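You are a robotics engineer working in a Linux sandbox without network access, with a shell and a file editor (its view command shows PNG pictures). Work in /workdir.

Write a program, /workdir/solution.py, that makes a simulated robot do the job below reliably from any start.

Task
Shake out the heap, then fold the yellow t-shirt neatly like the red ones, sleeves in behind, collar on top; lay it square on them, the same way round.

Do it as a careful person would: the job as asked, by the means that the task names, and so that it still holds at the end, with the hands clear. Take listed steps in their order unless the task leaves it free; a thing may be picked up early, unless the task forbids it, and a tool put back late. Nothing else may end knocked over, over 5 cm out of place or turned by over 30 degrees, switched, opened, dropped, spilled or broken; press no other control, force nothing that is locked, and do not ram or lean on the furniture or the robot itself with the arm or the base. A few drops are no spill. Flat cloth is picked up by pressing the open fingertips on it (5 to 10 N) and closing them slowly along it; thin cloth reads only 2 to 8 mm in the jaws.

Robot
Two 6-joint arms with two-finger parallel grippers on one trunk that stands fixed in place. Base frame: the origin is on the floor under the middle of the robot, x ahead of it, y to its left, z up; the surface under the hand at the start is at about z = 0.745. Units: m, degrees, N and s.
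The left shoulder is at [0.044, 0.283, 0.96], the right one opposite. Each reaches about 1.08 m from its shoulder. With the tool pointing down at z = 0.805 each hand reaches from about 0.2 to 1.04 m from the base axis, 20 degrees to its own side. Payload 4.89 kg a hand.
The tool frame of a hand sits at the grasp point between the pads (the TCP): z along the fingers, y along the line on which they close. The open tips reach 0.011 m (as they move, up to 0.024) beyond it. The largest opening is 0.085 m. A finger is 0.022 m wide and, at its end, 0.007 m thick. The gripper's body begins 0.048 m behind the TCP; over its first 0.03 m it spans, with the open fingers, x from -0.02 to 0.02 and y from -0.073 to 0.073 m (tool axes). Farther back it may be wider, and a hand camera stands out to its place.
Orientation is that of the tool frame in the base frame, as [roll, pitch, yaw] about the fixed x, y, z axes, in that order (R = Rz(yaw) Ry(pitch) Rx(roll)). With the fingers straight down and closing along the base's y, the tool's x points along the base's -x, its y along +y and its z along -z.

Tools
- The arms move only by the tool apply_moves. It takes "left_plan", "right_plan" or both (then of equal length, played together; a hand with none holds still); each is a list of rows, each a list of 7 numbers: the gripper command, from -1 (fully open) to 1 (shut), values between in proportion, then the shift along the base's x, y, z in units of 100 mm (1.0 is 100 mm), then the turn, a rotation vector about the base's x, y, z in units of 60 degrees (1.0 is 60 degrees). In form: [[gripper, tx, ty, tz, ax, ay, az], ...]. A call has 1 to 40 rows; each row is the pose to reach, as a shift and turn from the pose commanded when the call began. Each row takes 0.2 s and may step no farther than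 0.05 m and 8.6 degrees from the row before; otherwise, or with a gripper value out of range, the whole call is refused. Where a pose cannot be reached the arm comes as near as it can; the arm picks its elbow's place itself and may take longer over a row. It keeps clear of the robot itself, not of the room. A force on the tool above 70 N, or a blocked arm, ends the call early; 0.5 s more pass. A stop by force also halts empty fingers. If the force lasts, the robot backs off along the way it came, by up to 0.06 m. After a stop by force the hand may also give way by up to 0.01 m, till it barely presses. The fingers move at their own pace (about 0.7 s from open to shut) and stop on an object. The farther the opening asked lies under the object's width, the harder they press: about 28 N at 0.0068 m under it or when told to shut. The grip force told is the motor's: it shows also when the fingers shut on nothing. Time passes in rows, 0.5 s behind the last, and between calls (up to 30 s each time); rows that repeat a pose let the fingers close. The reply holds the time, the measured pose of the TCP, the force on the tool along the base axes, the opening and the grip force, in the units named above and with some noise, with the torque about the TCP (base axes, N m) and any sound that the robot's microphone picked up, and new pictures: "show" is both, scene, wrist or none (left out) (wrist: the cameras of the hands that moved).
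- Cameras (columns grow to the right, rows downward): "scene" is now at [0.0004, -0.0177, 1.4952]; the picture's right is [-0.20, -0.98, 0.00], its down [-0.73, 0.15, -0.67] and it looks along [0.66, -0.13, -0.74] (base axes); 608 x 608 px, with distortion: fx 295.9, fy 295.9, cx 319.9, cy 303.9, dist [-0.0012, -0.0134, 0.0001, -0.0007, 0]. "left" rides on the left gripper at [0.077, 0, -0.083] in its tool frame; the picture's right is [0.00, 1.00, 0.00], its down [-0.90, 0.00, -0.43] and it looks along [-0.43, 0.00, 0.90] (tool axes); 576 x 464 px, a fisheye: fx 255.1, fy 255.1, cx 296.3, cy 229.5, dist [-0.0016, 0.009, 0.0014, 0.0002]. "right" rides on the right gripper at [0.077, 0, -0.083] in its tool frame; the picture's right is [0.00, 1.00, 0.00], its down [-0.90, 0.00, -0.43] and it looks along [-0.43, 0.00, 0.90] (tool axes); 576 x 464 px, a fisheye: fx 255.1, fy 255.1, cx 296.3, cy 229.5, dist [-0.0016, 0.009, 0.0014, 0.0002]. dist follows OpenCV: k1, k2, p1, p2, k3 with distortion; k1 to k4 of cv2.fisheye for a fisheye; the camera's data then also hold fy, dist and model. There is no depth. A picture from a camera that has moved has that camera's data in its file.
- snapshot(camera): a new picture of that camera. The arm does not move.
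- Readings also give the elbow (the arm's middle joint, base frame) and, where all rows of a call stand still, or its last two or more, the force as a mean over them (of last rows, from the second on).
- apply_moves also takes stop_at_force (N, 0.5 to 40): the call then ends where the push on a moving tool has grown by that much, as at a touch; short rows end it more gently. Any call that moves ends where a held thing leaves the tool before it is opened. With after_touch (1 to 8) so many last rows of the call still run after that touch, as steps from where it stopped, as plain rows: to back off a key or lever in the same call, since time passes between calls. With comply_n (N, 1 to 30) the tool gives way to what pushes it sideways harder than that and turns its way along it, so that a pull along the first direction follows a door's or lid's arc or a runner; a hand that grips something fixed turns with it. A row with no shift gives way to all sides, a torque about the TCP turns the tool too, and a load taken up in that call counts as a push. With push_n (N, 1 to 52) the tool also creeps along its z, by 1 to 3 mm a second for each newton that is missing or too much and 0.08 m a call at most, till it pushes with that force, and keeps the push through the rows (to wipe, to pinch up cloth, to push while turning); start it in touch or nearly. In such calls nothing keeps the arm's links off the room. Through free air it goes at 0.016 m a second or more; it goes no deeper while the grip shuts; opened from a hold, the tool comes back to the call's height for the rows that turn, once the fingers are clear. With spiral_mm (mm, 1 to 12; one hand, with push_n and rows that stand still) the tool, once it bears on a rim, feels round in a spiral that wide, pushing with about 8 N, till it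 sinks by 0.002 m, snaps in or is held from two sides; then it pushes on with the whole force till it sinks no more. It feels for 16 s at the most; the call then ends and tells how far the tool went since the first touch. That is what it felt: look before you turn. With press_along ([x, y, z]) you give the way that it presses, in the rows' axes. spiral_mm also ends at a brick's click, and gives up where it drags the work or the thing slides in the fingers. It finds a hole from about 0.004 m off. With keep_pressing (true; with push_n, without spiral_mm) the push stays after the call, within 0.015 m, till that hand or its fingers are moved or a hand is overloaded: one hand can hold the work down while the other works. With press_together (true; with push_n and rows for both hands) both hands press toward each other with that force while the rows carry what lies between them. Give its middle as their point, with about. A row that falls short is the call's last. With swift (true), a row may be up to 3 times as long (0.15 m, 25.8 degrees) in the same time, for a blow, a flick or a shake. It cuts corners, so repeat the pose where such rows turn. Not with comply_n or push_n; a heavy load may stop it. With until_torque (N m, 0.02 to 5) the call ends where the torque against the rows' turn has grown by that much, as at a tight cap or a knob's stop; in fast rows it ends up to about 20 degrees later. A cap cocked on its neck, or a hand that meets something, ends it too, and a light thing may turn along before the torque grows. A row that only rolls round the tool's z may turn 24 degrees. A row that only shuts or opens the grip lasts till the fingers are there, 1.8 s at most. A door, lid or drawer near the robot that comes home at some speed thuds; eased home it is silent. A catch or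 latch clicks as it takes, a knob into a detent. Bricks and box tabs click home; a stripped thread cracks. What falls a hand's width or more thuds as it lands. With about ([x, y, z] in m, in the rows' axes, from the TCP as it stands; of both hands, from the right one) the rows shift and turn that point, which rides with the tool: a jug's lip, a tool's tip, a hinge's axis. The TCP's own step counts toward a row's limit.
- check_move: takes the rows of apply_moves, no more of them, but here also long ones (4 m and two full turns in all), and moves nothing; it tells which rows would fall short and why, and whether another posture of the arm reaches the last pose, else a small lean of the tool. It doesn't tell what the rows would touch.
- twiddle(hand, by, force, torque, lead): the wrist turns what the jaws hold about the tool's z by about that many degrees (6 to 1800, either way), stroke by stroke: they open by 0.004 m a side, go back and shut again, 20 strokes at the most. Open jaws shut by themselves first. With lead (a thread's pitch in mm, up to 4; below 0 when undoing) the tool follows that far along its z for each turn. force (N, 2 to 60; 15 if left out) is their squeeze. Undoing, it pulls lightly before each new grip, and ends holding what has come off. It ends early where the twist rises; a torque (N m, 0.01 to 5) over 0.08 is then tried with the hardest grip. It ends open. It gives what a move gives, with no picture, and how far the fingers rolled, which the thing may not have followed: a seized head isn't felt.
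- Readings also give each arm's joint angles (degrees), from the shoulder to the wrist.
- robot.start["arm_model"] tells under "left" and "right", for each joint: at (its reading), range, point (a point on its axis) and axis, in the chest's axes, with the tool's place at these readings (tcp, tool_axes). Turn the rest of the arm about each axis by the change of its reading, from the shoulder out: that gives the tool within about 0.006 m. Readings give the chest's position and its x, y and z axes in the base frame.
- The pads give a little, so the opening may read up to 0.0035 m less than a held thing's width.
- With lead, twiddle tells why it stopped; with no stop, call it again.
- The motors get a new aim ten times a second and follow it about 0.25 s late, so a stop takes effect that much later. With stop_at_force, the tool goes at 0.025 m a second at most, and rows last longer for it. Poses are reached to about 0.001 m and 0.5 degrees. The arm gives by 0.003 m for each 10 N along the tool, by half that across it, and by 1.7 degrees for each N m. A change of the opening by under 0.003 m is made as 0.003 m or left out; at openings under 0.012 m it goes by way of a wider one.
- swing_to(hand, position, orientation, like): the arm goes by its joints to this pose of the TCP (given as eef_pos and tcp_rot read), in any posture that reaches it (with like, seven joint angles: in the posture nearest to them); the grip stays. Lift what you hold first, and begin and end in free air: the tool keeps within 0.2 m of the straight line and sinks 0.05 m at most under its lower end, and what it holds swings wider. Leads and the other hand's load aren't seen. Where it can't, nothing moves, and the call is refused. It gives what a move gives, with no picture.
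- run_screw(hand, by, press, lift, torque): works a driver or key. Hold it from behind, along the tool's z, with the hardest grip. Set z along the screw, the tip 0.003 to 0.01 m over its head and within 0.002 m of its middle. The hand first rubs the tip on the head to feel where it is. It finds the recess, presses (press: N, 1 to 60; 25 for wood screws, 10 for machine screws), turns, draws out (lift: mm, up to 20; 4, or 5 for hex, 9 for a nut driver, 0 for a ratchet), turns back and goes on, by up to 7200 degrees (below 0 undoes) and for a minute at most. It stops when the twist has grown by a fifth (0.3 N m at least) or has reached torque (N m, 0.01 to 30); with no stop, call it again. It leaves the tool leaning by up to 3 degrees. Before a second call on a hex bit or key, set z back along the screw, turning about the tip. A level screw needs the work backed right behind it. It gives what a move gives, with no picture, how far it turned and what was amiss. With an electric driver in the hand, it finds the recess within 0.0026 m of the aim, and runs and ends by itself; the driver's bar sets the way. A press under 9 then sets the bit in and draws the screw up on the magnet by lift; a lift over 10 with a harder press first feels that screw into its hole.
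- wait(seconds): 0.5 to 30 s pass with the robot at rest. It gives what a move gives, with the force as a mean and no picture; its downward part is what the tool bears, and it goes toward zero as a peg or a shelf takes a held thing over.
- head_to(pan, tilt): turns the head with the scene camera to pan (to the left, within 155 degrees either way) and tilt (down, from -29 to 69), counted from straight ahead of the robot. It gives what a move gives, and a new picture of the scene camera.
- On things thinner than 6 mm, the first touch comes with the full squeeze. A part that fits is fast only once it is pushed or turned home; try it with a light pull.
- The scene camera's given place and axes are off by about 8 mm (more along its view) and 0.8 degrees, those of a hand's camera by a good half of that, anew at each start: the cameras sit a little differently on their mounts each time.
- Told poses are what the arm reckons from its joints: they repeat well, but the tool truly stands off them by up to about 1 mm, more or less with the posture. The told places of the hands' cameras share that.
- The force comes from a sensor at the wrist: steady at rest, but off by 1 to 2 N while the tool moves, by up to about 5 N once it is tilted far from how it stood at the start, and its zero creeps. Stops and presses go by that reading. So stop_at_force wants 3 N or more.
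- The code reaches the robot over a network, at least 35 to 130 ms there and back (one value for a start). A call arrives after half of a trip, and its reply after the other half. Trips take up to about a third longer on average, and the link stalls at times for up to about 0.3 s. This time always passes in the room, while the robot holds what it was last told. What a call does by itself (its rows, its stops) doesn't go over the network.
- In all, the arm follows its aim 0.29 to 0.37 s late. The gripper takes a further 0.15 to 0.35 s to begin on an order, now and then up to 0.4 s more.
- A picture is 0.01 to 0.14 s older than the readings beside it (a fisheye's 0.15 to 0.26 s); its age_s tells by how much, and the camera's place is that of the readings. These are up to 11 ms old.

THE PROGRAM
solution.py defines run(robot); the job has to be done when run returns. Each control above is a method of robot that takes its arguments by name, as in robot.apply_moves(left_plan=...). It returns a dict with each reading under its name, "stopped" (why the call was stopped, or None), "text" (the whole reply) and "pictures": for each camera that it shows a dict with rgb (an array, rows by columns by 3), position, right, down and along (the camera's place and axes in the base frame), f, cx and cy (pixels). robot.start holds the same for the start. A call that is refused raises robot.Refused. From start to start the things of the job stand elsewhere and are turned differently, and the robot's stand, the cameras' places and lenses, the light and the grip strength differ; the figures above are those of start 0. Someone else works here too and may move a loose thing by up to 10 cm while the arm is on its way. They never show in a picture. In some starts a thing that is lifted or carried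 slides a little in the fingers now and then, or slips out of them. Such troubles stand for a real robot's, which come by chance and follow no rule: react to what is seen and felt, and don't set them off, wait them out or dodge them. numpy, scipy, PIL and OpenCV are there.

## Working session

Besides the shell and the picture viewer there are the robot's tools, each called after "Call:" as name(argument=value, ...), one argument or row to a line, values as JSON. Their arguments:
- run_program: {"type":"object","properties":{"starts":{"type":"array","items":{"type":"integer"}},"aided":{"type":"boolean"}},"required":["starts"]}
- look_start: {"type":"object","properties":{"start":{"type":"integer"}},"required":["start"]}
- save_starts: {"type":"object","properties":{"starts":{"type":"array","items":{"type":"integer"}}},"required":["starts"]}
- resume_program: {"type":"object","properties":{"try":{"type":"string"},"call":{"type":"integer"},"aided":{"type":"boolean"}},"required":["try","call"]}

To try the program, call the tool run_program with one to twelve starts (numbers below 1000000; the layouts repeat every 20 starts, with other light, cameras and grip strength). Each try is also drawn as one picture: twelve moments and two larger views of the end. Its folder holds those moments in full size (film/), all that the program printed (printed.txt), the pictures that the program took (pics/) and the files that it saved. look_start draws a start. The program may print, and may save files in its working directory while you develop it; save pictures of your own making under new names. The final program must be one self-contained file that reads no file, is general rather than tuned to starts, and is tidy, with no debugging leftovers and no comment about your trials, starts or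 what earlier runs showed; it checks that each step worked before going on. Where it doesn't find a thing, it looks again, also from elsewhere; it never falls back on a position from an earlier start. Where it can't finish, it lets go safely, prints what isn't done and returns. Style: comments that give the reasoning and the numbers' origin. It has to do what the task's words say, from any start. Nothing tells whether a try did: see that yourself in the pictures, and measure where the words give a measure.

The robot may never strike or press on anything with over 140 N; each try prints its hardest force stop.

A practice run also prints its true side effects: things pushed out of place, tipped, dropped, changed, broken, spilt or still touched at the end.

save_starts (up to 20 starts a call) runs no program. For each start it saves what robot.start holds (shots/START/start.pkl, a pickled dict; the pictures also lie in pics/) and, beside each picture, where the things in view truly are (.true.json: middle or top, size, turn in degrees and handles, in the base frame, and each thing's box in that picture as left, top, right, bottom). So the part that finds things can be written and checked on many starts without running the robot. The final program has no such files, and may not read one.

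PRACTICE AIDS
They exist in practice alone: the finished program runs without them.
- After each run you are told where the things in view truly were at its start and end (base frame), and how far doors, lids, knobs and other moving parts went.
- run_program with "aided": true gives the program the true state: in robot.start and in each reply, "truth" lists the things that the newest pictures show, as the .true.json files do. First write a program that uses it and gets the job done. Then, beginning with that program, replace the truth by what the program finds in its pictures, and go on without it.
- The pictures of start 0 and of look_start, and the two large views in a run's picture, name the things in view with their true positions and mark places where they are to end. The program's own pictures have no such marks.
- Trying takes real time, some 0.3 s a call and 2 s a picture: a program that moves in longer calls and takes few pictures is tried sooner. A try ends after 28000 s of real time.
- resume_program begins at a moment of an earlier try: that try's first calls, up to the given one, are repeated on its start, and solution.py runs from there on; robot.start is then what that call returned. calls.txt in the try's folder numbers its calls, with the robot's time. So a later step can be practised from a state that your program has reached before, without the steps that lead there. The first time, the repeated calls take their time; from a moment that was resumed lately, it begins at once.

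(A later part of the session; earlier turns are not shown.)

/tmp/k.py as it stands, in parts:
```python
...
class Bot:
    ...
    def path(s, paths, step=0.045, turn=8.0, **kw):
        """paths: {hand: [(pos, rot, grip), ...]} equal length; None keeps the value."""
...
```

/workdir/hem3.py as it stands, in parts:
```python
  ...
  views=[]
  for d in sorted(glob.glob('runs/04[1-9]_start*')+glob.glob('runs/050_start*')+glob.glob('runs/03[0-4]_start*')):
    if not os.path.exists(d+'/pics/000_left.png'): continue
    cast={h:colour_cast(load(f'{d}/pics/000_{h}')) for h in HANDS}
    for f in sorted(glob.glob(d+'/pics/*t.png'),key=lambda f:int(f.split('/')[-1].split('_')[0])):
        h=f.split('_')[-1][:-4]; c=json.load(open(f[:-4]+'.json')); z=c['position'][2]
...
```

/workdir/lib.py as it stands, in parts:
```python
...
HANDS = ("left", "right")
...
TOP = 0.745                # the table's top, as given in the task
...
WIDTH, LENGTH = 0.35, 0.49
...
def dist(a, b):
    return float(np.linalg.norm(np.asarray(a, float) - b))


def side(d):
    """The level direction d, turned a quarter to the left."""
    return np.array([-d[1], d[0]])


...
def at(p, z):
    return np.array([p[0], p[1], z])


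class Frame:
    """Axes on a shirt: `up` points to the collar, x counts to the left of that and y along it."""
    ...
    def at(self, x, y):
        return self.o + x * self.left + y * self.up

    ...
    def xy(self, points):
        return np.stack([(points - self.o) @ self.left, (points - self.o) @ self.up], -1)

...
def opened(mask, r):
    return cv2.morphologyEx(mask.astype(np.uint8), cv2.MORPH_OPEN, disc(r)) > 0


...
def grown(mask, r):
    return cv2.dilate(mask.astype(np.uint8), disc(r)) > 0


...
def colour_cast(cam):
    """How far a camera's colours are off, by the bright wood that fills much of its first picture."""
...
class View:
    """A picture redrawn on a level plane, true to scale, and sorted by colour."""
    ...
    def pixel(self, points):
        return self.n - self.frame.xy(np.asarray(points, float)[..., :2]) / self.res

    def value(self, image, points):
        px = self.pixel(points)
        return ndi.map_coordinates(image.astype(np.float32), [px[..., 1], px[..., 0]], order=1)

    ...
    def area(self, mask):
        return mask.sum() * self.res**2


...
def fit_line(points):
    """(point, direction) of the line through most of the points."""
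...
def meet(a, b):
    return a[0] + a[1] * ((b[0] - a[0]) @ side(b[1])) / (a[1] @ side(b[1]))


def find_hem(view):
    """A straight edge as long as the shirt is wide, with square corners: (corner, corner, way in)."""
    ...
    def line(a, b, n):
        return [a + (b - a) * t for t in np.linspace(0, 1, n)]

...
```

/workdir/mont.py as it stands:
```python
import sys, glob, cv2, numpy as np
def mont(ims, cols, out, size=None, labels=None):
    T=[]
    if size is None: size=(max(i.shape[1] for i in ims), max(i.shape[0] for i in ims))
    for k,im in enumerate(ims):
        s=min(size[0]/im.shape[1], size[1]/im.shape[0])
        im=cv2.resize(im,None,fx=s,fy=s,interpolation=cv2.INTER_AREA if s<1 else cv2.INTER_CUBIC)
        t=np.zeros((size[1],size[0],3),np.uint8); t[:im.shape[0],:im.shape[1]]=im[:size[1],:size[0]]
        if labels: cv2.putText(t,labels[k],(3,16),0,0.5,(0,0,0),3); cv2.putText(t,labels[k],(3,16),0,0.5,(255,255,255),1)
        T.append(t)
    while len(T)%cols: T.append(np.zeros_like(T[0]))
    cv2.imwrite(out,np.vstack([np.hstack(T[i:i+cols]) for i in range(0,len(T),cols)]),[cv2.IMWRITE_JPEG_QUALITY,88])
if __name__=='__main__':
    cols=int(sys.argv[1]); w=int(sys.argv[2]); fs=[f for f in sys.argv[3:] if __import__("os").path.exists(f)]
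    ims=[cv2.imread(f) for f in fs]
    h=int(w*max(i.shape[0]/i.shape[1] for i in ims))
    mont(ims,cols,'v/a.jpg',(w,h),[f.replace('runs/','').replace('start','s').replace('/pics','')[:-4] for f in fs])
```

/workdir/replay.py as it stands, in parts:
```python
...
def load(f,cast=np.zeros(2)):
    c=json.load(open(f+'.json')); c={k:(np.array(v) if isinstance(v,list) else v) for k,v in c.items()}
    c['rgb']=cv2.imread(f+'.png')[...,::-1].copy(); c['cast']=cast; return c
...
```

View /workdir/v/a.jpg

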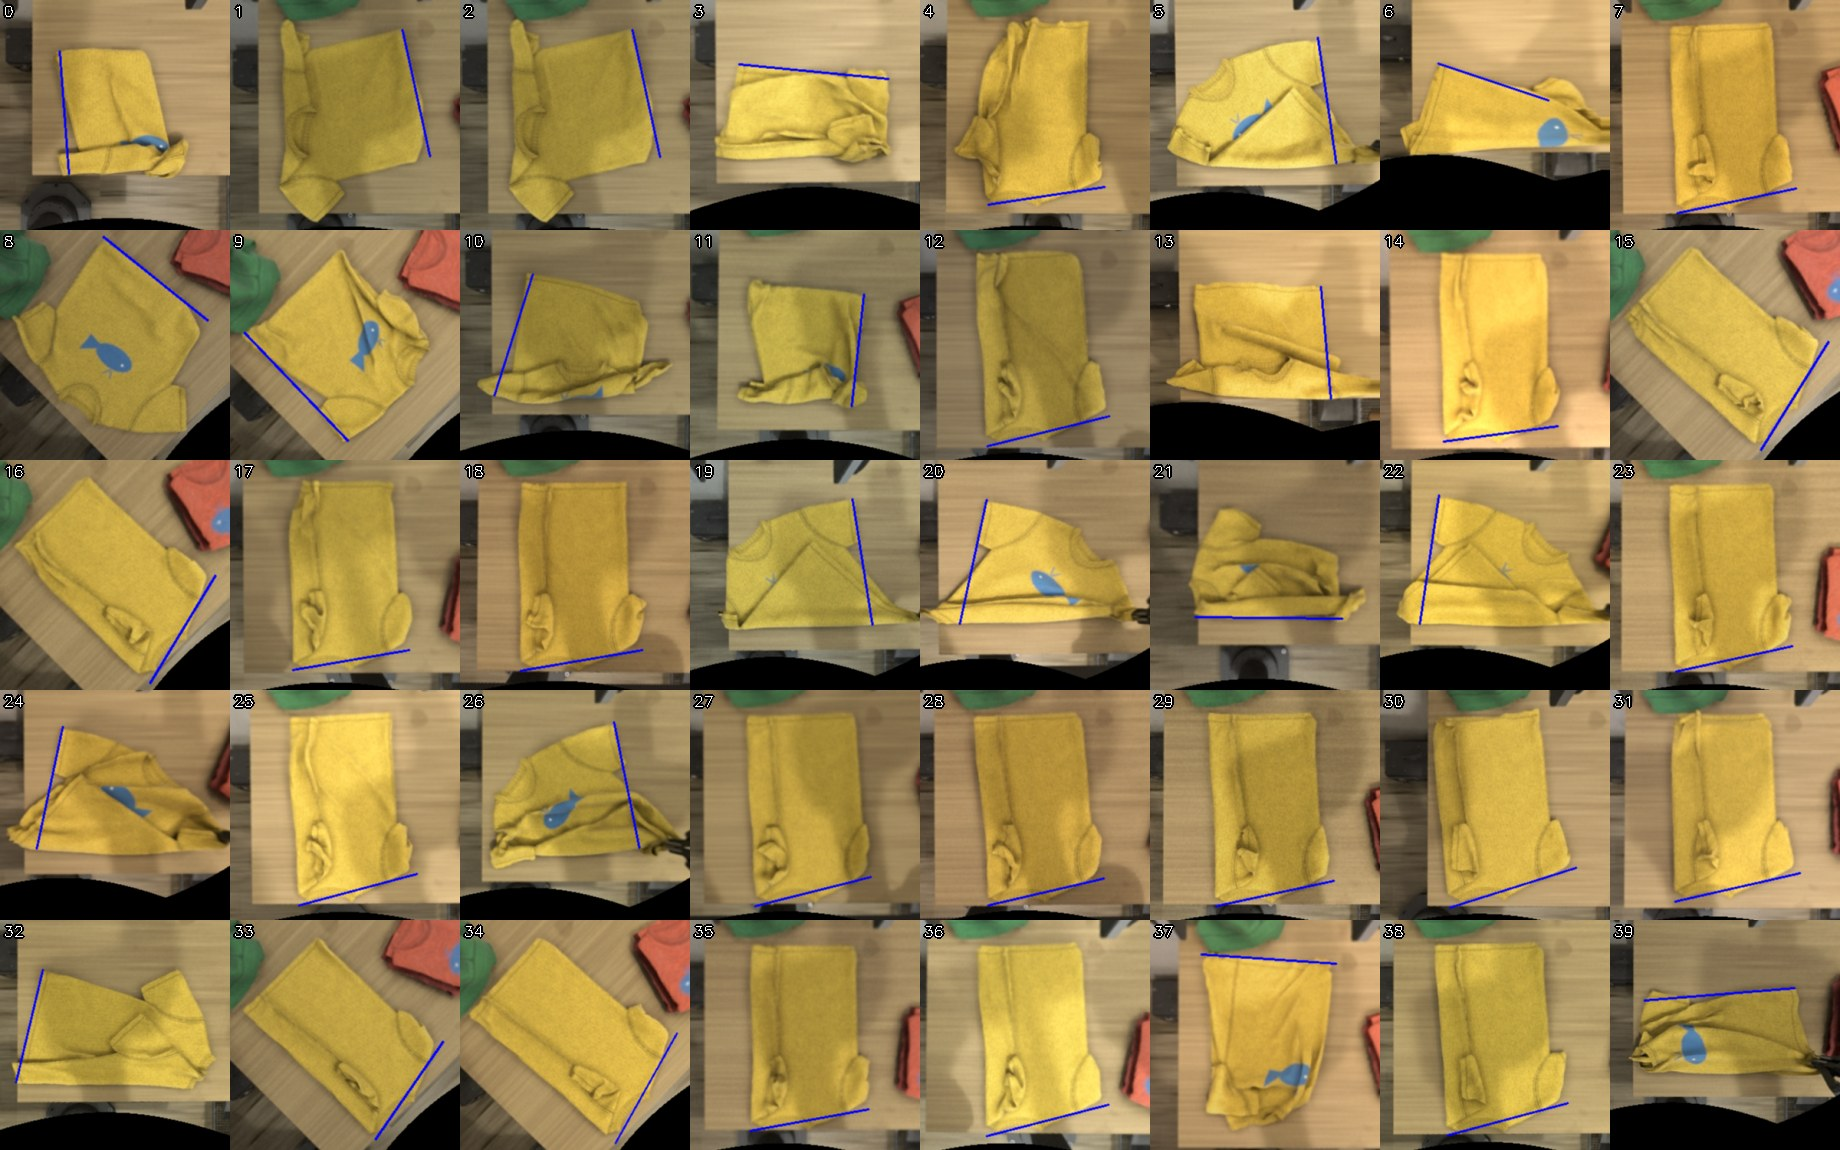

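```bash
cd /workdir; cat > h4.py <<'E'
from replay import *
from mont import mont
def dump(view):
    outline = view.outline(opened(view.shirt, 0.004 / view.res))
    corners = np.vstack([cv2.approxPolyDP(outline.astype(np.float32), within, True)[:, 0] for within in (0.01, 0.02)])
    im=view.rgb[...,::-1].copy()
    for c in corners: cv2.circle(im,tuple(view.pixel(c).round().astype(int).tolist()),3,(0,0,255),-1)
    for a, b in itertools.permutations(np.unique(corners, axis=0).astype(float), 2):
        x, y = Frame(a, -side(b - a)).xy(outline).T
        parts = [(x > 0.03) & (x < dist(a, b) - 0.03) & (abs(y) < 0.03)]
        parts += [(abs(x - end) < 0.04) & (y > 0.02) & (y < 0.13) for end in (0, dist(a, b))]
        if abs(dist(a, b) - WIDTH) > 0.1 or min(map(np.sum, parts)) < 30: continue
        d0=dist(a,b)
        edge, *sides = (fit_line(outline[part]) for part in parts)
        sk=max(abs(d @ edge[1]) for _, d in sides)
        if sk>0.6: continue
        a, b = (meet(edge, line) for line in sides)
        axes, length = Frame(a, -side(b - a)), dist(a, b)
        def cloth(xs, ys): return view.value(view.shirt, axes.at(np.array(xs)[:, None, None], np.array(ys)[:, None])).mean()
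        across, deep = np.linspace(0.02, length - 0.02, 20), np.linspace(0.02, 0.15, 12)
        t=[cloth(across, deep), cloth(across[:2], deep), cloth(across[-2:], deep), cloth([0.022, length - 0.022], [0.022]), 1 - cloth(across, [-0.015, -0.03]),1 - cloth([-0.03], deep), 1 - cloth([length + 0.03], deep)]
        if np.mean(t)>0.8:
            print('  d0 %.3f len %.3f skew %.2f'%(d0,length,sk),[int(p.sum()) for p in parts],['%.2f'%q for q in t],a.round(3),b.round(3))
            cv2.line(im,*[tuple(view.pixel(p).round().astype(int).tolist()) for p in (a,b)],(255,0,0),1)
    return im
ims=[]
for f in ['runs/050_start2089/pics/034_left','runs/049_start1069/pics/325_left','runs/034_start63/pics/340_right','runs/033_start65/pics/136_right','runs/034_start63/pics/200_right','runs/033_start116/pics/252_right']:
    h=f.split('_')[-1]; d=f.split('/pics')[0]
    cam=load(f,colour_cast(load(f'{d}/pics/000_{h}'))); z=cam['position'][2]; o=cam['position']+cam['along']*(TOP-z)/cam['along'][2]
    v=View(cam,o[:2]*0.3+0.7*cam['position'][:2],0.45,0.002,TOP+.004)
    print(f, find_hem(v)); ims.append(dump(v))
mont(ims,3,'v/a.jpg',(600,600),[str(i) for i in range(len(ims))])
print(WIDTH,LENGTH)
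E
python3 h4.py; cat runs/050_start2089/printed.txt
```

```text
runs/050_start2089/pics/034_left None
  d0 0.277 len 0.284 skew 0.07 [119, 55, 55] ['1.00', '1.00', '1.00', '1.00', '0.85', '1.00', '1.00'] [ 0.481 -0.253] [ 0.766 -0.256]
  d0 0.275 len 0.294 skew 0.29 [76, 57, 55] ['0.89', '0.54', '1.00', '1.00', '0.88', '1.00', '0.63'] [ 0.486 -0.184] [ 0.765 -0.274]
  d0 0.344 len 0.342 skew 0.23 [141, 55, 56] ['1.00', '1.00', '1.00', '1.00', '1.00', '1.00', '0.67'] [ 0.771 -0.254] [ 0.74  -0.595]
runs/049_start1069/pics/325_left None
  d0 0.323 len 0.411 skew 0.59 [41, 42, 38] ['0.89', '0.33', '1.00', '1.00', '1.00', '1.00', '0.42'] [ 0.457 -0.659] [ 0.466 -0.247]
  d0 0.306 len 0.291 skew 0.20 [43, 46, 57] ['1.00', '1.00', '1.00', '1.00', '0.70', '0.95', '1.00'] [ 0.469 -0.259] [ 0.756 -0.214]
  d0 0.265 len 0.272 skew 0.26 [49, 54, 56] ['0.96', '1.00', '1.00', '1.00', '0.98', '1.00', '0.72'] [ 0.491 -0.179] [ 0.757 -0.237]
  d0 0.274 len 0.294 skew 0.10 [67, 55, 55] ['1.00', '1.00', '1.00', '1.00', '0.67', '1.00', '1.00'] [ 0.751 -0.554] [ 0.458 -0.578]
  d0 0.292 len 0.291 skew 0.12 [74, 55, 55] ['1.00', '1.00', '1.00', '1.00', '0.66', '1.00', '1.00'] [ 0.748 -0.555] [ 0.458 -0.577]
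  d0 0.335 len 0.340 skew 0.18 [138, 56, 55] ['0.98', '0.83', '1.00', '1.00', '1.00', '1.00', '1.00'] [ 0.767 -0.215] [ 0.749 -0.554]
  d0 0.322 len 0.342 skew 0.19 [132, 56, 55] ['0.98', '0.83', '1.00', '1.00', '1.00', '1.00', '1.00'] [ 0.767 -0.215] [ 0.748 -0.556]
runs/034_start63/pics/340_right None
  d0 0.336 len 0.359 skew 0.33 [112, 59, 55] ['0.93', '0.37', '1.00', '0.50', '0.80', '1.00', '1.00'] [0.425 0.027] [ 0.78  -0.027]
  d0 0.330 len 0.333 skew 0.12 [121, 55, 55] ['0.98', '0.89', '1.00', '1.00', '0.88', '1.00', '1.00'] [0.46  0.058] [ 0.777 -0.042]
  d0 0.295 len 0.380 skew 0.38 [121, 40, 34] ['0.95', '1.00', '0.50', '1.00', '1.00', '0.75', '0.74'] [ 0.478 -0.336] [0.432 0.041]
  d0 0.325 len 0.366 skew 0.14 [55, 58, 55] ['0.99', '0.96', '0.97', '0.90', '0.82', '0.80', '0.75'] [ 0.462 -0.344] [0.467 0.021]
  d0 0.385 len 0.353 skew 0.18 [74, 38, 31] ['0.97', '0.71', '1.00', '1.00', '0.57', '1.00', '1.00'] [0.464 0.063] [ 0.783 -0.089]
  d0 0.320 len 0.332 skew 0.18 [55, 59, 55] ['0.95', '0.89', '1.00', '1.00', '0.94', '1.00', '1.00'] [0.467 0.075] [ 0.777 -0.042]
  d0 0.367 len 0.350 skew 0.08 [63, 55, 30] ['0.98', '0.79', '1.00', '1.00', '0.67', '1.00', '1.00'] [0.461 0.051] [ 0.79  -0.069]
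  d0 0.301 len 0.324 skew 0.50 [48, 73, 55] ['0.99', '0.93', '1.00', '1.00', '0.85', '1.00', '1.00'] [0.46  0.021] [ 0.78  -0.027]
  d0 0.335 len 0.328 skew 0.07 [59, 56, 49] ['0.99', '1.00', '0.92', '0.50', '1.00', '1.00', '1.00'] [ 0.781 -0.027] [ 0.719 -0.348]
runs/033_start65/pics/136_right None
  d0 0.272 len 0.254 skew 0.02 [119, 42, 45] ['1.00', '1.00', '1.00', '1.00', '0.93', '1.00', '0.80'] [ 0.378 -0.201] [0.368 0.054]
  d0 0.257 len 0.326 skew 0.25 [84, 55, 30] ['0.96', '1.00', '0.62', '1.00', '0.84', '1.00', '1.00'] [0.357 0.028] [0.674 0.1  ]
  d0 0.324 len 0.332 skew 0.29 [115, 54, 51] ['0.96', '1.00', '0.57', '1.00', '0.82', '1.00', '1.00'] [0.356 0.031] [0.681 0.095]
  d0 0.318 len 0.292 skew 0.29 [138, 63, 39] ['0.96', '0.55', '1.00', '1.00', '1.00', '1.00', '0.83'] [ 0.367 -0.229] [0.371 0.063]
  d0 0.304 len 0.312 skew 0.22 [82, 61, 54] ['0.98', '1.00', '0.75', '1.00', '0.88', '1.00', '1.00'] [0.371 0.05 ] [0.681 0.09 ]
  d0 0.299 len 0.331 skew 0.34 [33, 55, 57] ['0.93', '0.29', '1.00', '0.66', '1.00', '1.00', '1.00'] [0.691 0.101] [ 0.647 -0.226]
  d0 0.286 len 0.263 skew 0.25 [98, 54, 56] ['1.00', '1.00', '1.00', '1.00', '0.93', '1.00', '0.62'] [ 0.649 -0.219] [ 0.388 -0.189]
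  d0 0.272 len 0.293 skew 0.16 [113, 55, 55] ['1.00', '1.00', '1.00', '1.00', '0.82', '1.00', '1.00'] [ 0.649 -0.219] [ 0.357 -0.186]
  d0 0.275 len 0.262 skew 0.43 [56, 56, 32] ['1.00', '1.00', '1.00', '1.00', '0.82', '1.00', '0.33'] [ 0.647 -0.229] [ 0.393 -0.168]
  d0 0.289 len 0.315 skew 0.18 [114, 56, 54] ['0.98', '0.83', '1.00', '1.00', '1.00', '1.00', '1.00'] [0.68  0.087] [ 0.65  -0.228]
runs/034_start63/pics/200_right None
  d0 0.368 len 0.387 skew 0.39 [99, 50, 47] ['0.94', '1.00', '0.39', '1.00', '0.63', '0.67', '1.00'] [ 0.552 -0.361] [0.455 0.013]
  d0 0.331 len 0.339 skew 0.04 [123, 54, 53] ['1.00', '1.00', '0.96', '0.83', '1.00', '1.00', '1.00'] [ 0.889 -0.31 ] [ 0.557 -0.383]
  d0 0.310 len 0.316 skew 0.33 [87, 56, 47] ['0.97', '1.00', '1.00', '1.00', '0.90', '1.00', '0.49'] [0.881 0.006] [ 0.866 -0.31 ]
  d0 0.281 len 0.309 skew 0.34 [37, 73, 40] ['1.00', '1.00', '1.00', '1.00', '0.80', '0.84', '1.00'] [ 0.822 -0.002] [ 0.887 -0.303]
  d0 0.300 len 0.311 skew 0.11 [38, 65, 38] ['1.00', '1.00', '1.00', '1.00', '0.80', '0.99', '1.00'] [0.821 0.   ] [ 0.887 -0.303]
runs/033_start116/pics/252_right None
  d0 0.439 len 0.445 skew 0.23 [44, 45, 48] ['0.97', '0.72', '1.00', '1.00', '0.43', '1.00', '0.83'] [0.808 0.216] [ 0.89  -0.221]
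  d0 0.342 len 0.327 skew 0.31 [103, 49, 43] ['0.98', '1.00', '1.00', '1.00', '0.83', '1.00', '0.55'] [0.785 0.206] [ 0.978 -0.058]
  d0 0.316 len 0.327 skew 0.25 [78, 51, 47] ['0.97', '1.00', '1.00', '1.00', '0.96', '1.00', '0.87'] [0.782 0.205] [ 0.993 -0.046]
  d0 0.352 len 0.351 skew 0.23 [70, 46, 49] ['0.99', '0.89', '1.00', '1.00', '0.99', '1.00', '0.77'] [ 1.014 -0.031] [ 0.775 -0.289]
  d0 0.330 len 0.348 skew 0.15 [113, 46, 43] ['1.00', '1.00', '0.96', '0.85', '1.00', '1.00', '1.00'] [ 1.008 -0.028] [ 0.791 -0.299]
0.35 0.49
Setback in lay_flat: the hem does not show
Setback in lay_flat: the hem does not show
Setback in shake_out: stopped in row 1 (right hand): the force on the tool passed its limit at 70 N (the readings are from after the stop); the commanded pose is now the measured one
Setback in lay_flat: the hem does not show
Setback in lay_flat: the hem does not show
Setback in fold_right_side: a pinch caught too little cloth
Not done: fold_right_side, fold_in_half, fetch_pile, carry, square_up, return_pile, pat_flat
```

View /workdir/v/a.jpg

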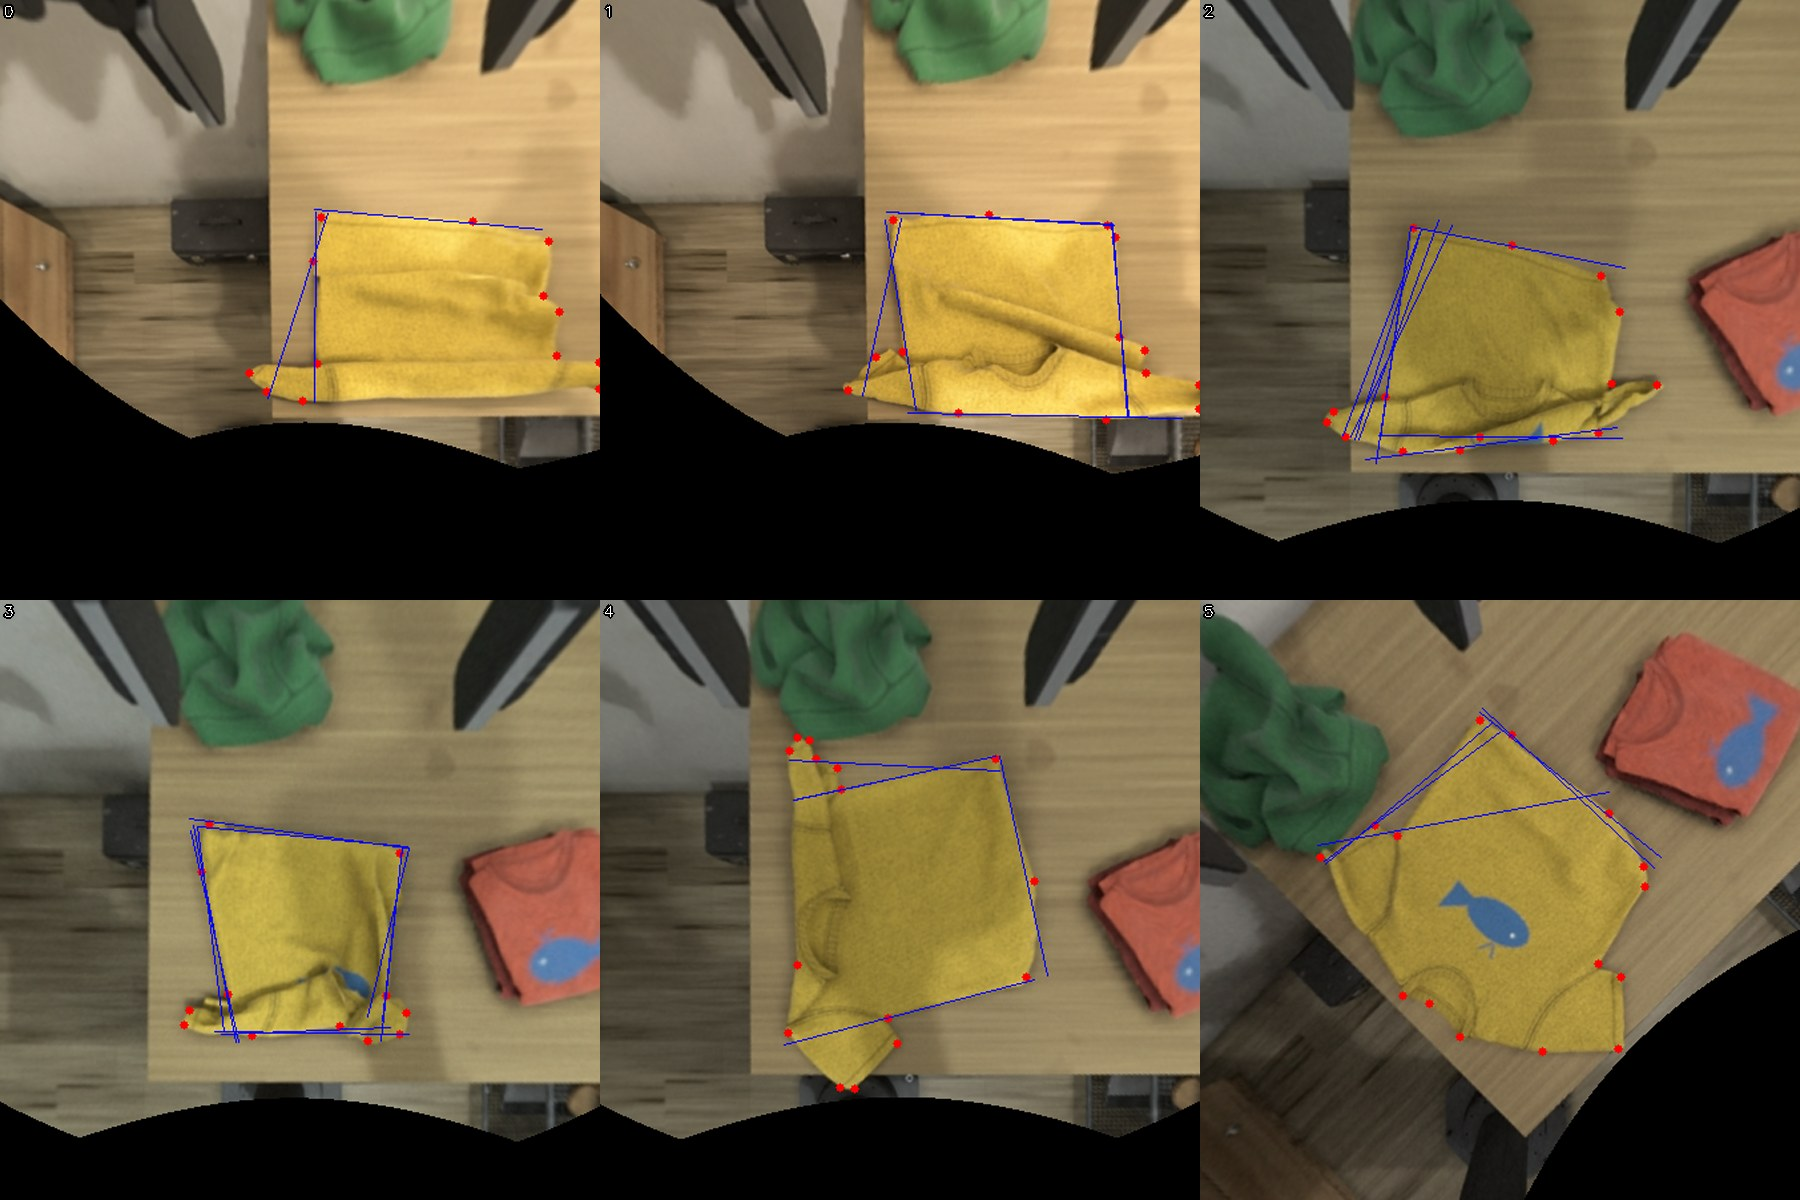

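```bash
cd /workdir; nproc; cat > h5.py <<'E'
from replay import *
from mont import mont
import os, pickle
def hem_v(view, reach=0.13, deep_side=0.15, off=0.03, inner=0.02):
    outline = view.outline(opened(view.shirt, 0.004 / view.res))
    corners = np.vstack([cv2.approxPolyDP(outline.astype(np.float32), within, True)[:, 0] for within in (0.01, 0.02)])
    best, hem = 0.9, None
    for a, b in itertools.permutations(np.unique(corners, axis=0).astype(float), 2):
        if abs(dist(a, b) - WIDTH) > 0.08: continue
        x, y = Frame(a, -side(b - a)).xy(outline).T
        parts = [(x > 0.03) & (x < dist(a, b) - 0.03) & (abs(y) < 0.03)]
        parts += [(abs(x - end) < 0.04) & (y > 0.02) & (y < reach) for end in (0, dist(a, b))]
        if min(map(np.sum, parts)) < 40*(reach-0.02)/0.11: continue
        edge, *sides = (fit_line(outline[part]) for part in parts)
        if max(abs(d @ edge[1]) for _, d in sides) > 0.3: continue
        a, b = (meet(edge, line) for line in sides)
        axes, length = Frame(a, -side(b - a)), dist(a, b)
        def cloth(xs, ys): return view.value(view.shirt, axes.at(np.array(xs)[:, None, None], np.array(ys)[:, None])).mean()
        across, deep, ds = np.linspace(0.02, length - 0.02, 20), np.linspace(0.02, 0.15, 12), np.linspace(0.02, deep_side, 12)
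        fit = min(cloth(across, deep), cloth(across[:2], ds), cloth(across[-2:], ds),
                  cloth([0.022, length - 0.022], [0.022]), 1 - cloth(across, [-0.015, -0.03]),
                  1 - cloth([-off], ds), 1 - cloth([length + off], ds))
        if fit > best and WIDTH - 0.06 < length < WIDTH + 0.03:
            best, hem = fit, (a, b, axes.up)
    return hem
V={'0':dict(),'A':dict(deep_side=0.10),'B':dict(reach=0.10,deep_side=0.10),'C':dict(deep_side=0.11,off=0.04),'D':dict(reach=0.10,deep_side=0.11,off=0.04)}
def one(d):
    out=[]
    if not os.path.exists(d+'/pics/000_left.png'): return out
    cast={h:colour_cast(load(f'{d}/pics/000_{h}')) for h in HANDS}
    for f in sorted(glob.glob(d+'/pics/*t.png'),key=lambda f:int(f.split('/')[-1].split('_')[0])):
        h=f.split('_')[-1][:-4]; c=json.load(open(f[:-4]+'.json')); z=c['position'][2]
        if h=='left' and (os.path.exists(f.replace('_left','_right')) or z<1.06): continue
        if h=='right' and not(1.19<z<1.26): continue
        if int(f.split('/')[-1].split('_')[0])<15: continue
        cam=load(f[:-4],cast[h]); o=cam['position']+cam['along']*(TOP-z)/cam['along'][2]
        v=View(cam,o[:2]*0.3+0.7*cam['position'][:2],0.45,0.002,TOP+.004)
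        if not 0.065<v.area(v.shirt)<0.17: continue
        if (grown(v.shirt,2)&~v.seen).any() and h=='right': continue
        R={k:hem_v(v,**kw) for k,kw in V.items()}
        im=v.rgb[...,::-1].copy()
        for k,col in zip('0ABCD',((255,255,255),(255,0,0),(0,0,255),(0,255,0),(255,0,255))):
            if R[k]: cv2.polylines(im,[v.pixel(np.array(R[k][:2])).round().astype(np.int32)],True,col,1)
        r,cc=np.round(ndi.center_of_mass(v.shirt)).astype(int); im=cv2.getRectSubPix(im,(300,300),(float(cc),float(r)))
        out.append((f,R,im))
    return out
if __name__=='__main__':
    from multiprocessing import Pool
    ds=sorted(glob.glob('runs/04[1-9]_start*')+glob.glob('runs/050_start*')+glob.glob('runs/03[0-4]_start*'))
    S=sum(Pool(2).map(one,ds),[]); pickle.dump(S,open('h5.pkl','wb'))
    print(len(S),{k:sum(bool(s[1][k]) for s in S) for k in V})
    def differs(R): return any(bool(R[k])!=bool(R['0']) or (R[k] and dist(R[k][0],R['0'][0])+dist(R[k][1],R['0'][1])>0.03) for k in V)
    D=[s for s in S if differs(s[1])]
    for i,s in enumerate(D): print(i,s[0][5:-4],''.join(k for k in V if s[1][k]))
    mont([s[2] for s in D[:60]],10,'v/a.jpg',(190,190),['%d %s'%(i,''.join(k for k in V if s[1][k])) for i,s in enumerate(D[:60])])
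E
time python3 h5.py
```

```text
2
915 {'0': 348, 'A': 378, 'B': 394, 'C': 376, 'D': 386}
0 030_start20/pics/068_right BD
1 030_start36/pics/170_left ABCD
2 030_start38/pics/110_right B
3 030_start55/pics/065_right BD
4 031_start25/pics/172_right 0ABC
5 031_start28/pics/065_right AC
6 032_start50/pics/066_right BD
7 032_start52/pics/066_right AC
8 032_start78/pics/052_right 0AC
9 033_start116/pics/241_right 0ABCD
10 033_start116/pics/252_right ABCD
11 033_start169/pics/255_right ABCD
12 033_start169/pics/265_right ABCD
13 033_start54/pics/191_right ABCD
14 033_start59/pics/064_right ABCD
15 033_start59/pics/118_left D
16 033_start59/pics/133_right B
17 033_start59/pics/134_right AB
18 033_start59/pics/221_right AB
19 033_start60/pics/067_right ABCD
20 033_start60/pics/203_right C
21 033_start65/pics/136_right ABCD
22 033_start95/pics/147_right ABC
23 033_start95/pics/227_right ABCD
24 033_start95/pics/254_left BD
25 033_start96/pics/066_right AC
26 033_start96/pics/135_right ABCD
27 033_start96/pics/184_right 0AC
28 033_start96/pics/193_right BD
29 033_start98/pics/064_right ABD
30 034_start136/pics/035_left 0AC
31 034_start136/pics/200_right B
32 034_start136/pics/235_right 0ABCD
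33 034_start136/pics/247_right 0ABCD
34 034_start136/pics/250_right 0ABCD
35 034_start136/pics/254_right 0ABCD
36 034_start136/pics/270_right BD
37 034_start57/pics/171_right ABCD
38 034_start61/pics/065_right ABCD
39 034_start63/pics/062_right BD
40 034_start63/pics/188_right 0ABCD
41 034_start63/pics/303_right BD
42 034_start63/pics/306_right BD
43 034_start63/pics/340_right ABCD
44 034_start80/pics/067_right BD
45 044_start1004/pics/065_right ABCD
46 044_start1005/pics/066_right BD
47 044_start1009/pics/188_right B
48 044_start1009/pics/250_right BD
49 044_start1010/pics/065_right AB
50 044_start1011/pics/064_right BD
51 045_start1012/pics/160_right B
52 045_start1016/pics/123_right BD
53 045_start1018/pics/063_right ABCD
54 045_start1022/pics/107_right C
55 045_start1030/pics/066_right AC
56 049_start1061/pics/189_right BD
57 049_start1062/pics/261_left 0AC
58 049_start1062/pics/263_right 0AC
59 049_start1064/pics/062_right BD
60 049_start1066/pics/064_right BD
61 049_start1069/pics/325_left ABCD
62 049_start1072/pics/067_right ABCD
63 049_start1076/pics/066_right BD
64 049_start1077/pics/064_right BD
65 049_start1078/pics/066_right ABCD
66 050_start2086/pics/064_right ABCD
67 050_start2087/pics/064_right BD
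68 050_start2089/pics/034_left ABCD
69 050_start2089/pics/721_right 0ABCD
70 050_start2090/pics/067_right D
71 050_start2091/pics/067_right ABCD
real	0m59.641s
user	1m43.151s
sys	0m2.584s
```

View /workdir/v/a.jpg

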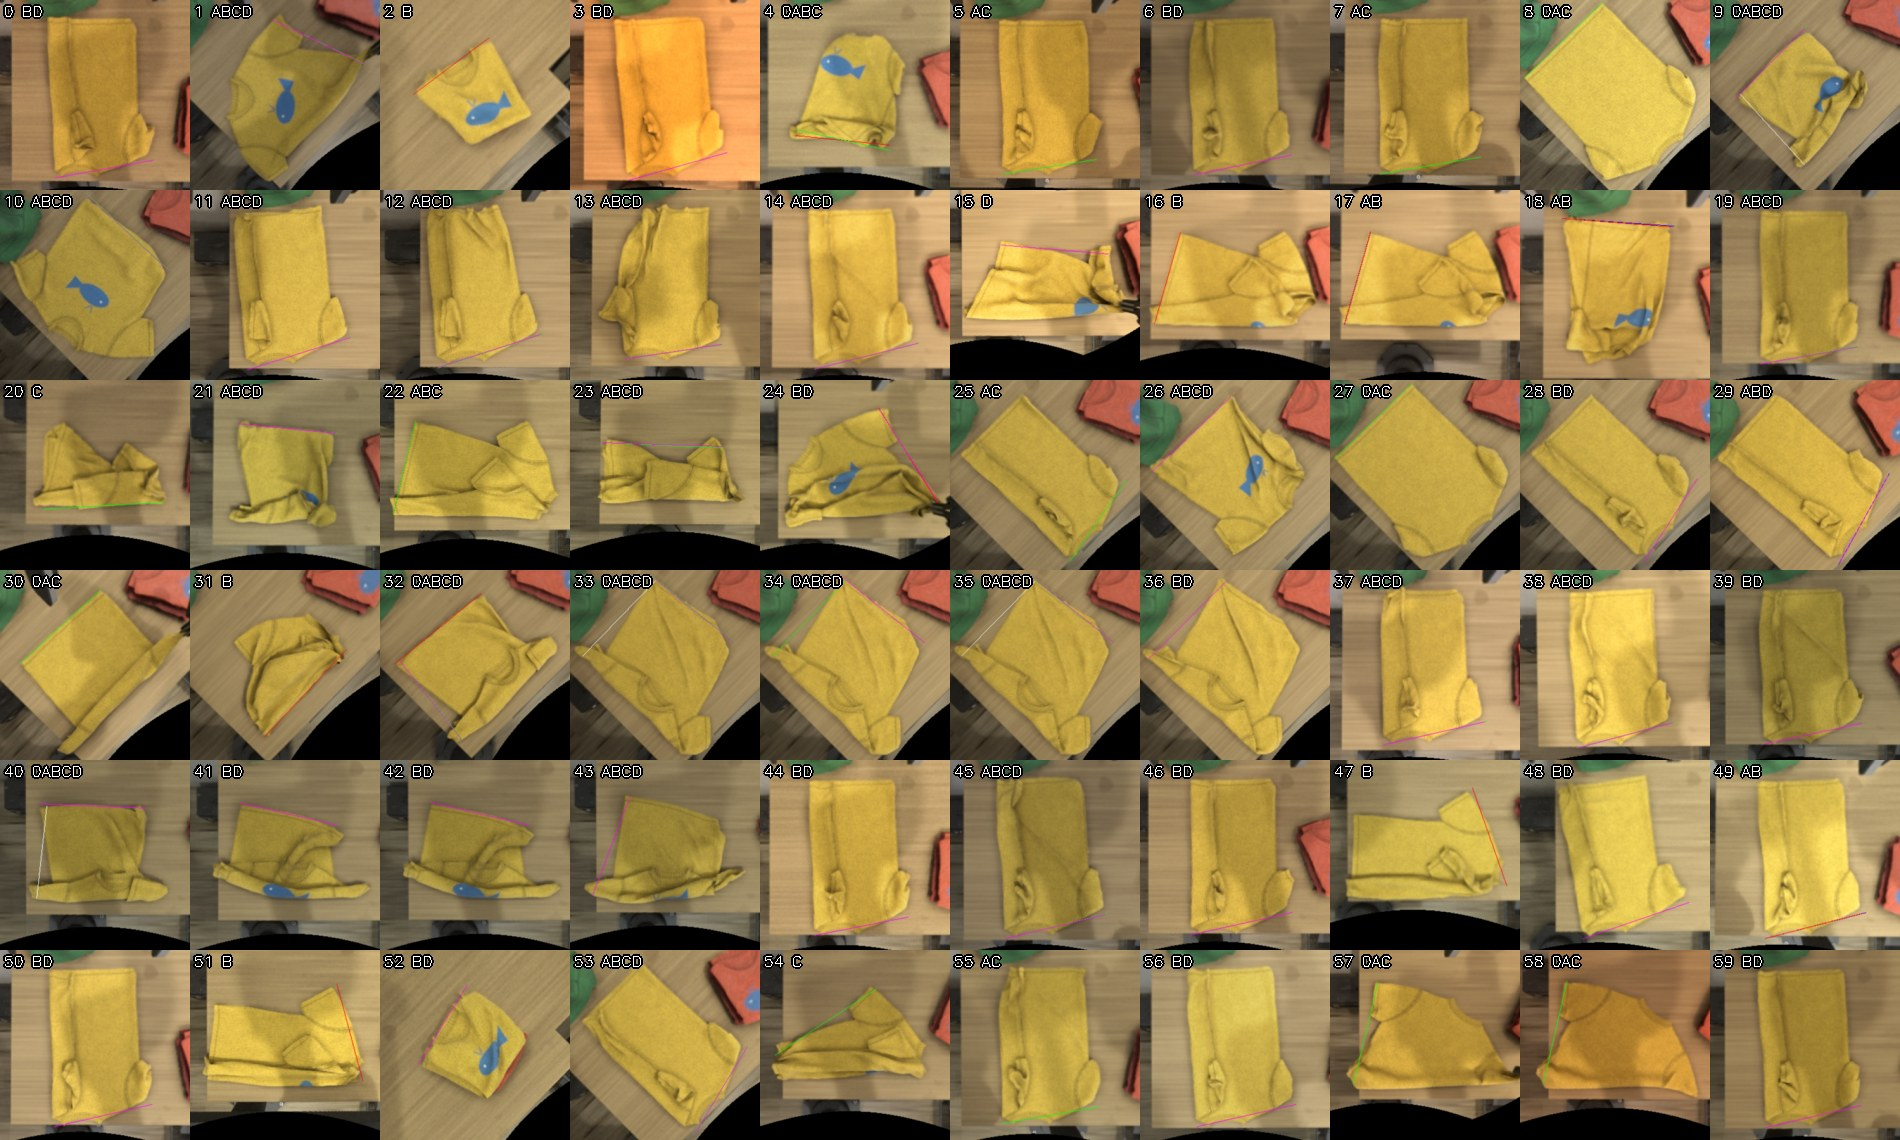

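```bash
cd /workdir; d=runs/050_start2089; ls $d | head; grep -n -i "stop\|70" $d/calls.txt | head -30; wc -l $d/calls.txt; sed -n 1,5p $d/calls.txt
```

```text
calls.txt
film
film.png
pics
printed.txt
solution.py
66:66 170.0 s apply_moves
67:67 170.8 s apply_moves
70:70 180.9 s apply_moves
102:102 270.9 s apply_moves
141:141 370.5 s apply_moves
170:170 449.1 s apply_moves
214:214 570.8 s apply_moves
270:270 701.5 s apply_moves
271:271 702.6 s apply_moves
272:272 704.4 s apply_moves
273:273 705.2 s apply_moves
274:274 706.9 s apply_moves
370:370 950.0 s apply_moves
380:380 970.5 s apply_moves
459:459 1170.1 s apply_moves
470:470 1195.0 s apply_moves
498:498 1270.2 s apply_moves
570:570 1459.9 s apply_moves
574:574 1470.2 s apply_moves
661:661 1701.3 s apply_moves
662:662 1705.0 s apply_moves
663:663 1707.4 s apply_moves
670:670 1751.0 s apply_moves
698 runs/050_start2089/calls.txt
1 5.0 s apply_moves
2 10.7 s apply_moves
3 14.1 s apply_moves
4 16.7 s apply_moves
5 19.8 s apply_moves
```

```bash
cd /workdir; cat src/e_pinch.py
```

```text
# -------------------------------------------------------------------------------------- pinching

HOVER = 0.075              # from this height a hand's camera shows the cloth between the fingers
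PRESS = 6.0                # within the 5 to 10 N that the task names for taking up flat cloth


class Grasp:
    """A pinch: the fingertips, `opening` apart along `across`, pressed on a surface at height z.

    The hand's own close view corrects its place, so that the cloth's `edges`, each given as (way
    out, distance), lie that far from it. A `tip` (way out, distance, depth) is an end of the cloth.
    """

    def __init__(self, p, across, opening, edges=(), tip=None, z=TOP, lean=(0, 0)):
        self.p, self.across, self.opening = np.array(p, float), unit(across), opening
        self.edges, self.tip, self.z, self.lean = edges, tip, z, np.asarray(lean, float)

    def turned(self, a):
        return Grasp(self.p, turned(self.across, a), self.opening, self.edges, self.tip, self.z, self.lean)

    def goal(self, height):
        return Goal(at(self.p, self.z + height), self.across, self.opening, self.lean, level=True, give=35)

    def touching(self, height):
        """The goal at which the lowest corner of the leaning fingers is that high over the surface."""
        return Goal(at(self.p, self.z + self.goal(0).dip(self.opening) + height), self.across, None, self.lean)

    def aim(self, cam):
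        was = self.p.copy(); dbg_aim(cam, was, self.z)  #dbg
        if self.tip:
            out, inset, depth = self.tip
            view = View(cam, self.p + inset * out, 0.05, 0.001, self.z + 0.004, out)
            end = view.xy[largest(closed(opened(view.yellow, 2), 3))]
            if not len(end) or view.frame.xy(end)[:, 1].max() > 0.045:
                raise Setback("the cloth is not where it was")
            self.p = end_of(end, out, depth) - inset * out
        for n, (out, inset) in enumerate(self.edges):
            # Each edge is sought 0.015 m farther off those that are still to be found.
            beyond = find_edge(cam, self.p + inset * out - 0.015 * sum(later for later, _ in self.edges[n + 1:]), out, 0.04, self.z)[0]
            if beyond is None:
                raise Setback("the cloth is not where it was")
            self.p = self.p + beyond * out
        dbg_aim(cam, was, self.z, [self.p], again=True); note("  aim", self.p - was)  #dbg


class Hands(Arms):
    """Takes up cloth with one hand or both."""

    def choose(self, options, then=lambda grasps: [], skews=(0, 45, -45)):
        """Of options [{hand: Grasp}], each either way round, the grasps with which the pinch and
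        the steps then(grasps) come easiest, and their worst strain.

        A hand leans only about its closing line. So where the left one is strained, it tries
        closing at 45 degrees to the line wished, which lets it lean, and reach, another way.
        """
        rated = []
        for skew in np.radians(skews):
            for option in options:
                for turns in itertools.product((0, np.pi), repeat=len(option)):
                    grasps = {h: g.turned(a + skew * (h == "left")) for (h, g), a in zip(option.items(), turns)}
                    keys, strain, cost = self.weigh([{h: g.goal(z) for h, g in grasps.items()} for z in (HOVER, 0)] + then(grasps))
                    turning = sum(abs(self.yaw_between(h, self.now(h), keys[0][h])) for h in grasps)
                    rated.append((strain + cost + 0.03 * turning + abs(skew), grasps, strain))
                    rated[-1][1][next(iter(grasps))].keys = keys, skew  #dbg
            _, grasps, strain = min(rated, key=lambda rating: rating[0])
            if strain < 1 and not skew:
                break
        dbg_choice(self, min(rated, key=lambda rating: rating[0]))  #dbg
        return grasps, strain

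    def pinch(self, grasps, press=PRESS, shove=None, least=0.0018):
        """Presses the open fingertips on the cloth, slides them by `shove` if given, and shuts them.

        Jaws that then read under `least` (two layers read 0.002 m) have too little to lift it by.
        """
        (key,), strain, _ = self.weigh([{h: g.goal(0) for h, g in grasps.items()}])
        if strain > TOO_STRAINED:
            raise Setback("the cloth lies out of reach")
        above = {h: Goal(g.p + HOVER * Z, g.across, g.width, g.lean, give=20) for h, g in key.items()}
        self.go(self.rising(grasps, TOP + HOVER) + [above], show="wrist")
        free = {h: self.lift_force(h) for h in grasps}
        for h, g in grasps.items():
            g.lean = key[h].lean
            g.aim(self.picture(h))
        self.run([{h: g.touching(0.03) for h, g in grasps.items()}])
        self.run([{h: g.touching(z) for h, g in grasps.items()} for z in (0.008, 0)], stop_at_force=press + 2)
        for _ in range(6):
            lacking = {h: press - (self.lift_force(h) - free[h]) for h in grasps}
            if max(map(abs, lacking.values())) < 2.5:
                break
            # The arm gives by 0.003 m for each 10 N, and the cloth a little more.
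            self.shift({h: -Z * np.clip(0.0004 * force, -0.005, 0.003) for h, force in lacking.items()})
        if shove is not None:
            self.shift({h: shove for h in grasps}, step=0.008)
        self.shift({h: 0 * Z for h in grasps}, SHUT)
        self.holding |= {h for h in grasps if self.has_cloth(h)}
        if min(self.reply[h + "_gripper_width"] for h in grasps) < least:
            raise Setback("a pinch caught too little cloth")

    def lay_down(self, sweeps, opening):
        """Lets go, strokes the cloth that the pinches had gathered out flat again, and slopes away,
        since a finger that rose at once could lift the edge with it."""
        with contextlib.suppress(Setback):         # the cloth is down, and the next look judges it
            self.release(sweeps, opening)
            self.go([{h: self.moved(h, sweep + t * (0.025 * unit(sweep) + 0.015 * Z)) for h, sweep in sweeps.items()} for t in (0, 1)])

    def tauten(self, most):
        """Parts the hands till the cloth between them pulls, eases it by 0.014 m, and gives their gap."""
        line = self.now("right").p - self.now("left").p
        out = unit(line) * (most - np.linalg.norm(line)) / 2
        self.shift({"left": -out, "right": out}, stop_at_force=3.5)
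        if self.reply["stopped"]:
            self.shift({"left": 0.007 * unit(line), "right": -0.007 * unit(line)})
        return dist(self.now("right").p, self.now("left").p)


def abreast(middle, line, gap, z, across):
    """Goals for both hands, `gap` apart on a line that runs from the left to the right one."""
    return {h: Goal(at(middle + k * line * gap / 2, z), across[h]) for h, k in zip(HANDS, (-1, 1))}


def either_hand(grasps):
    return [dict(zip(HANDS, grasps)), dict(zip(HANDS, grasps[::-1]))]


def corner_grasps(axes, outline, end, opening, inset, z):
    """Grasps at both corners of the collar end (1) or the other end (-1) of a folded shirt."""
    grasps, out = [], end * axes.up
    for k in (1, -1):
        x, y = (axes.xy(outline) * [k, end]).T
        corner_x = np.median(x[(x > 0.05) & (y > y.max() - 0.09) & (y < y.max() - 0.05)]) - 0.018
        corner_y = y[abs(x - corner_x) < 0.006].max() - inset
        grasps.append(Grasp(axes.at(k * corner_x, end * corner_y), out, opening, [(k * axes.left, 0.018), (out, inset)], z=z))
    return grasps
```

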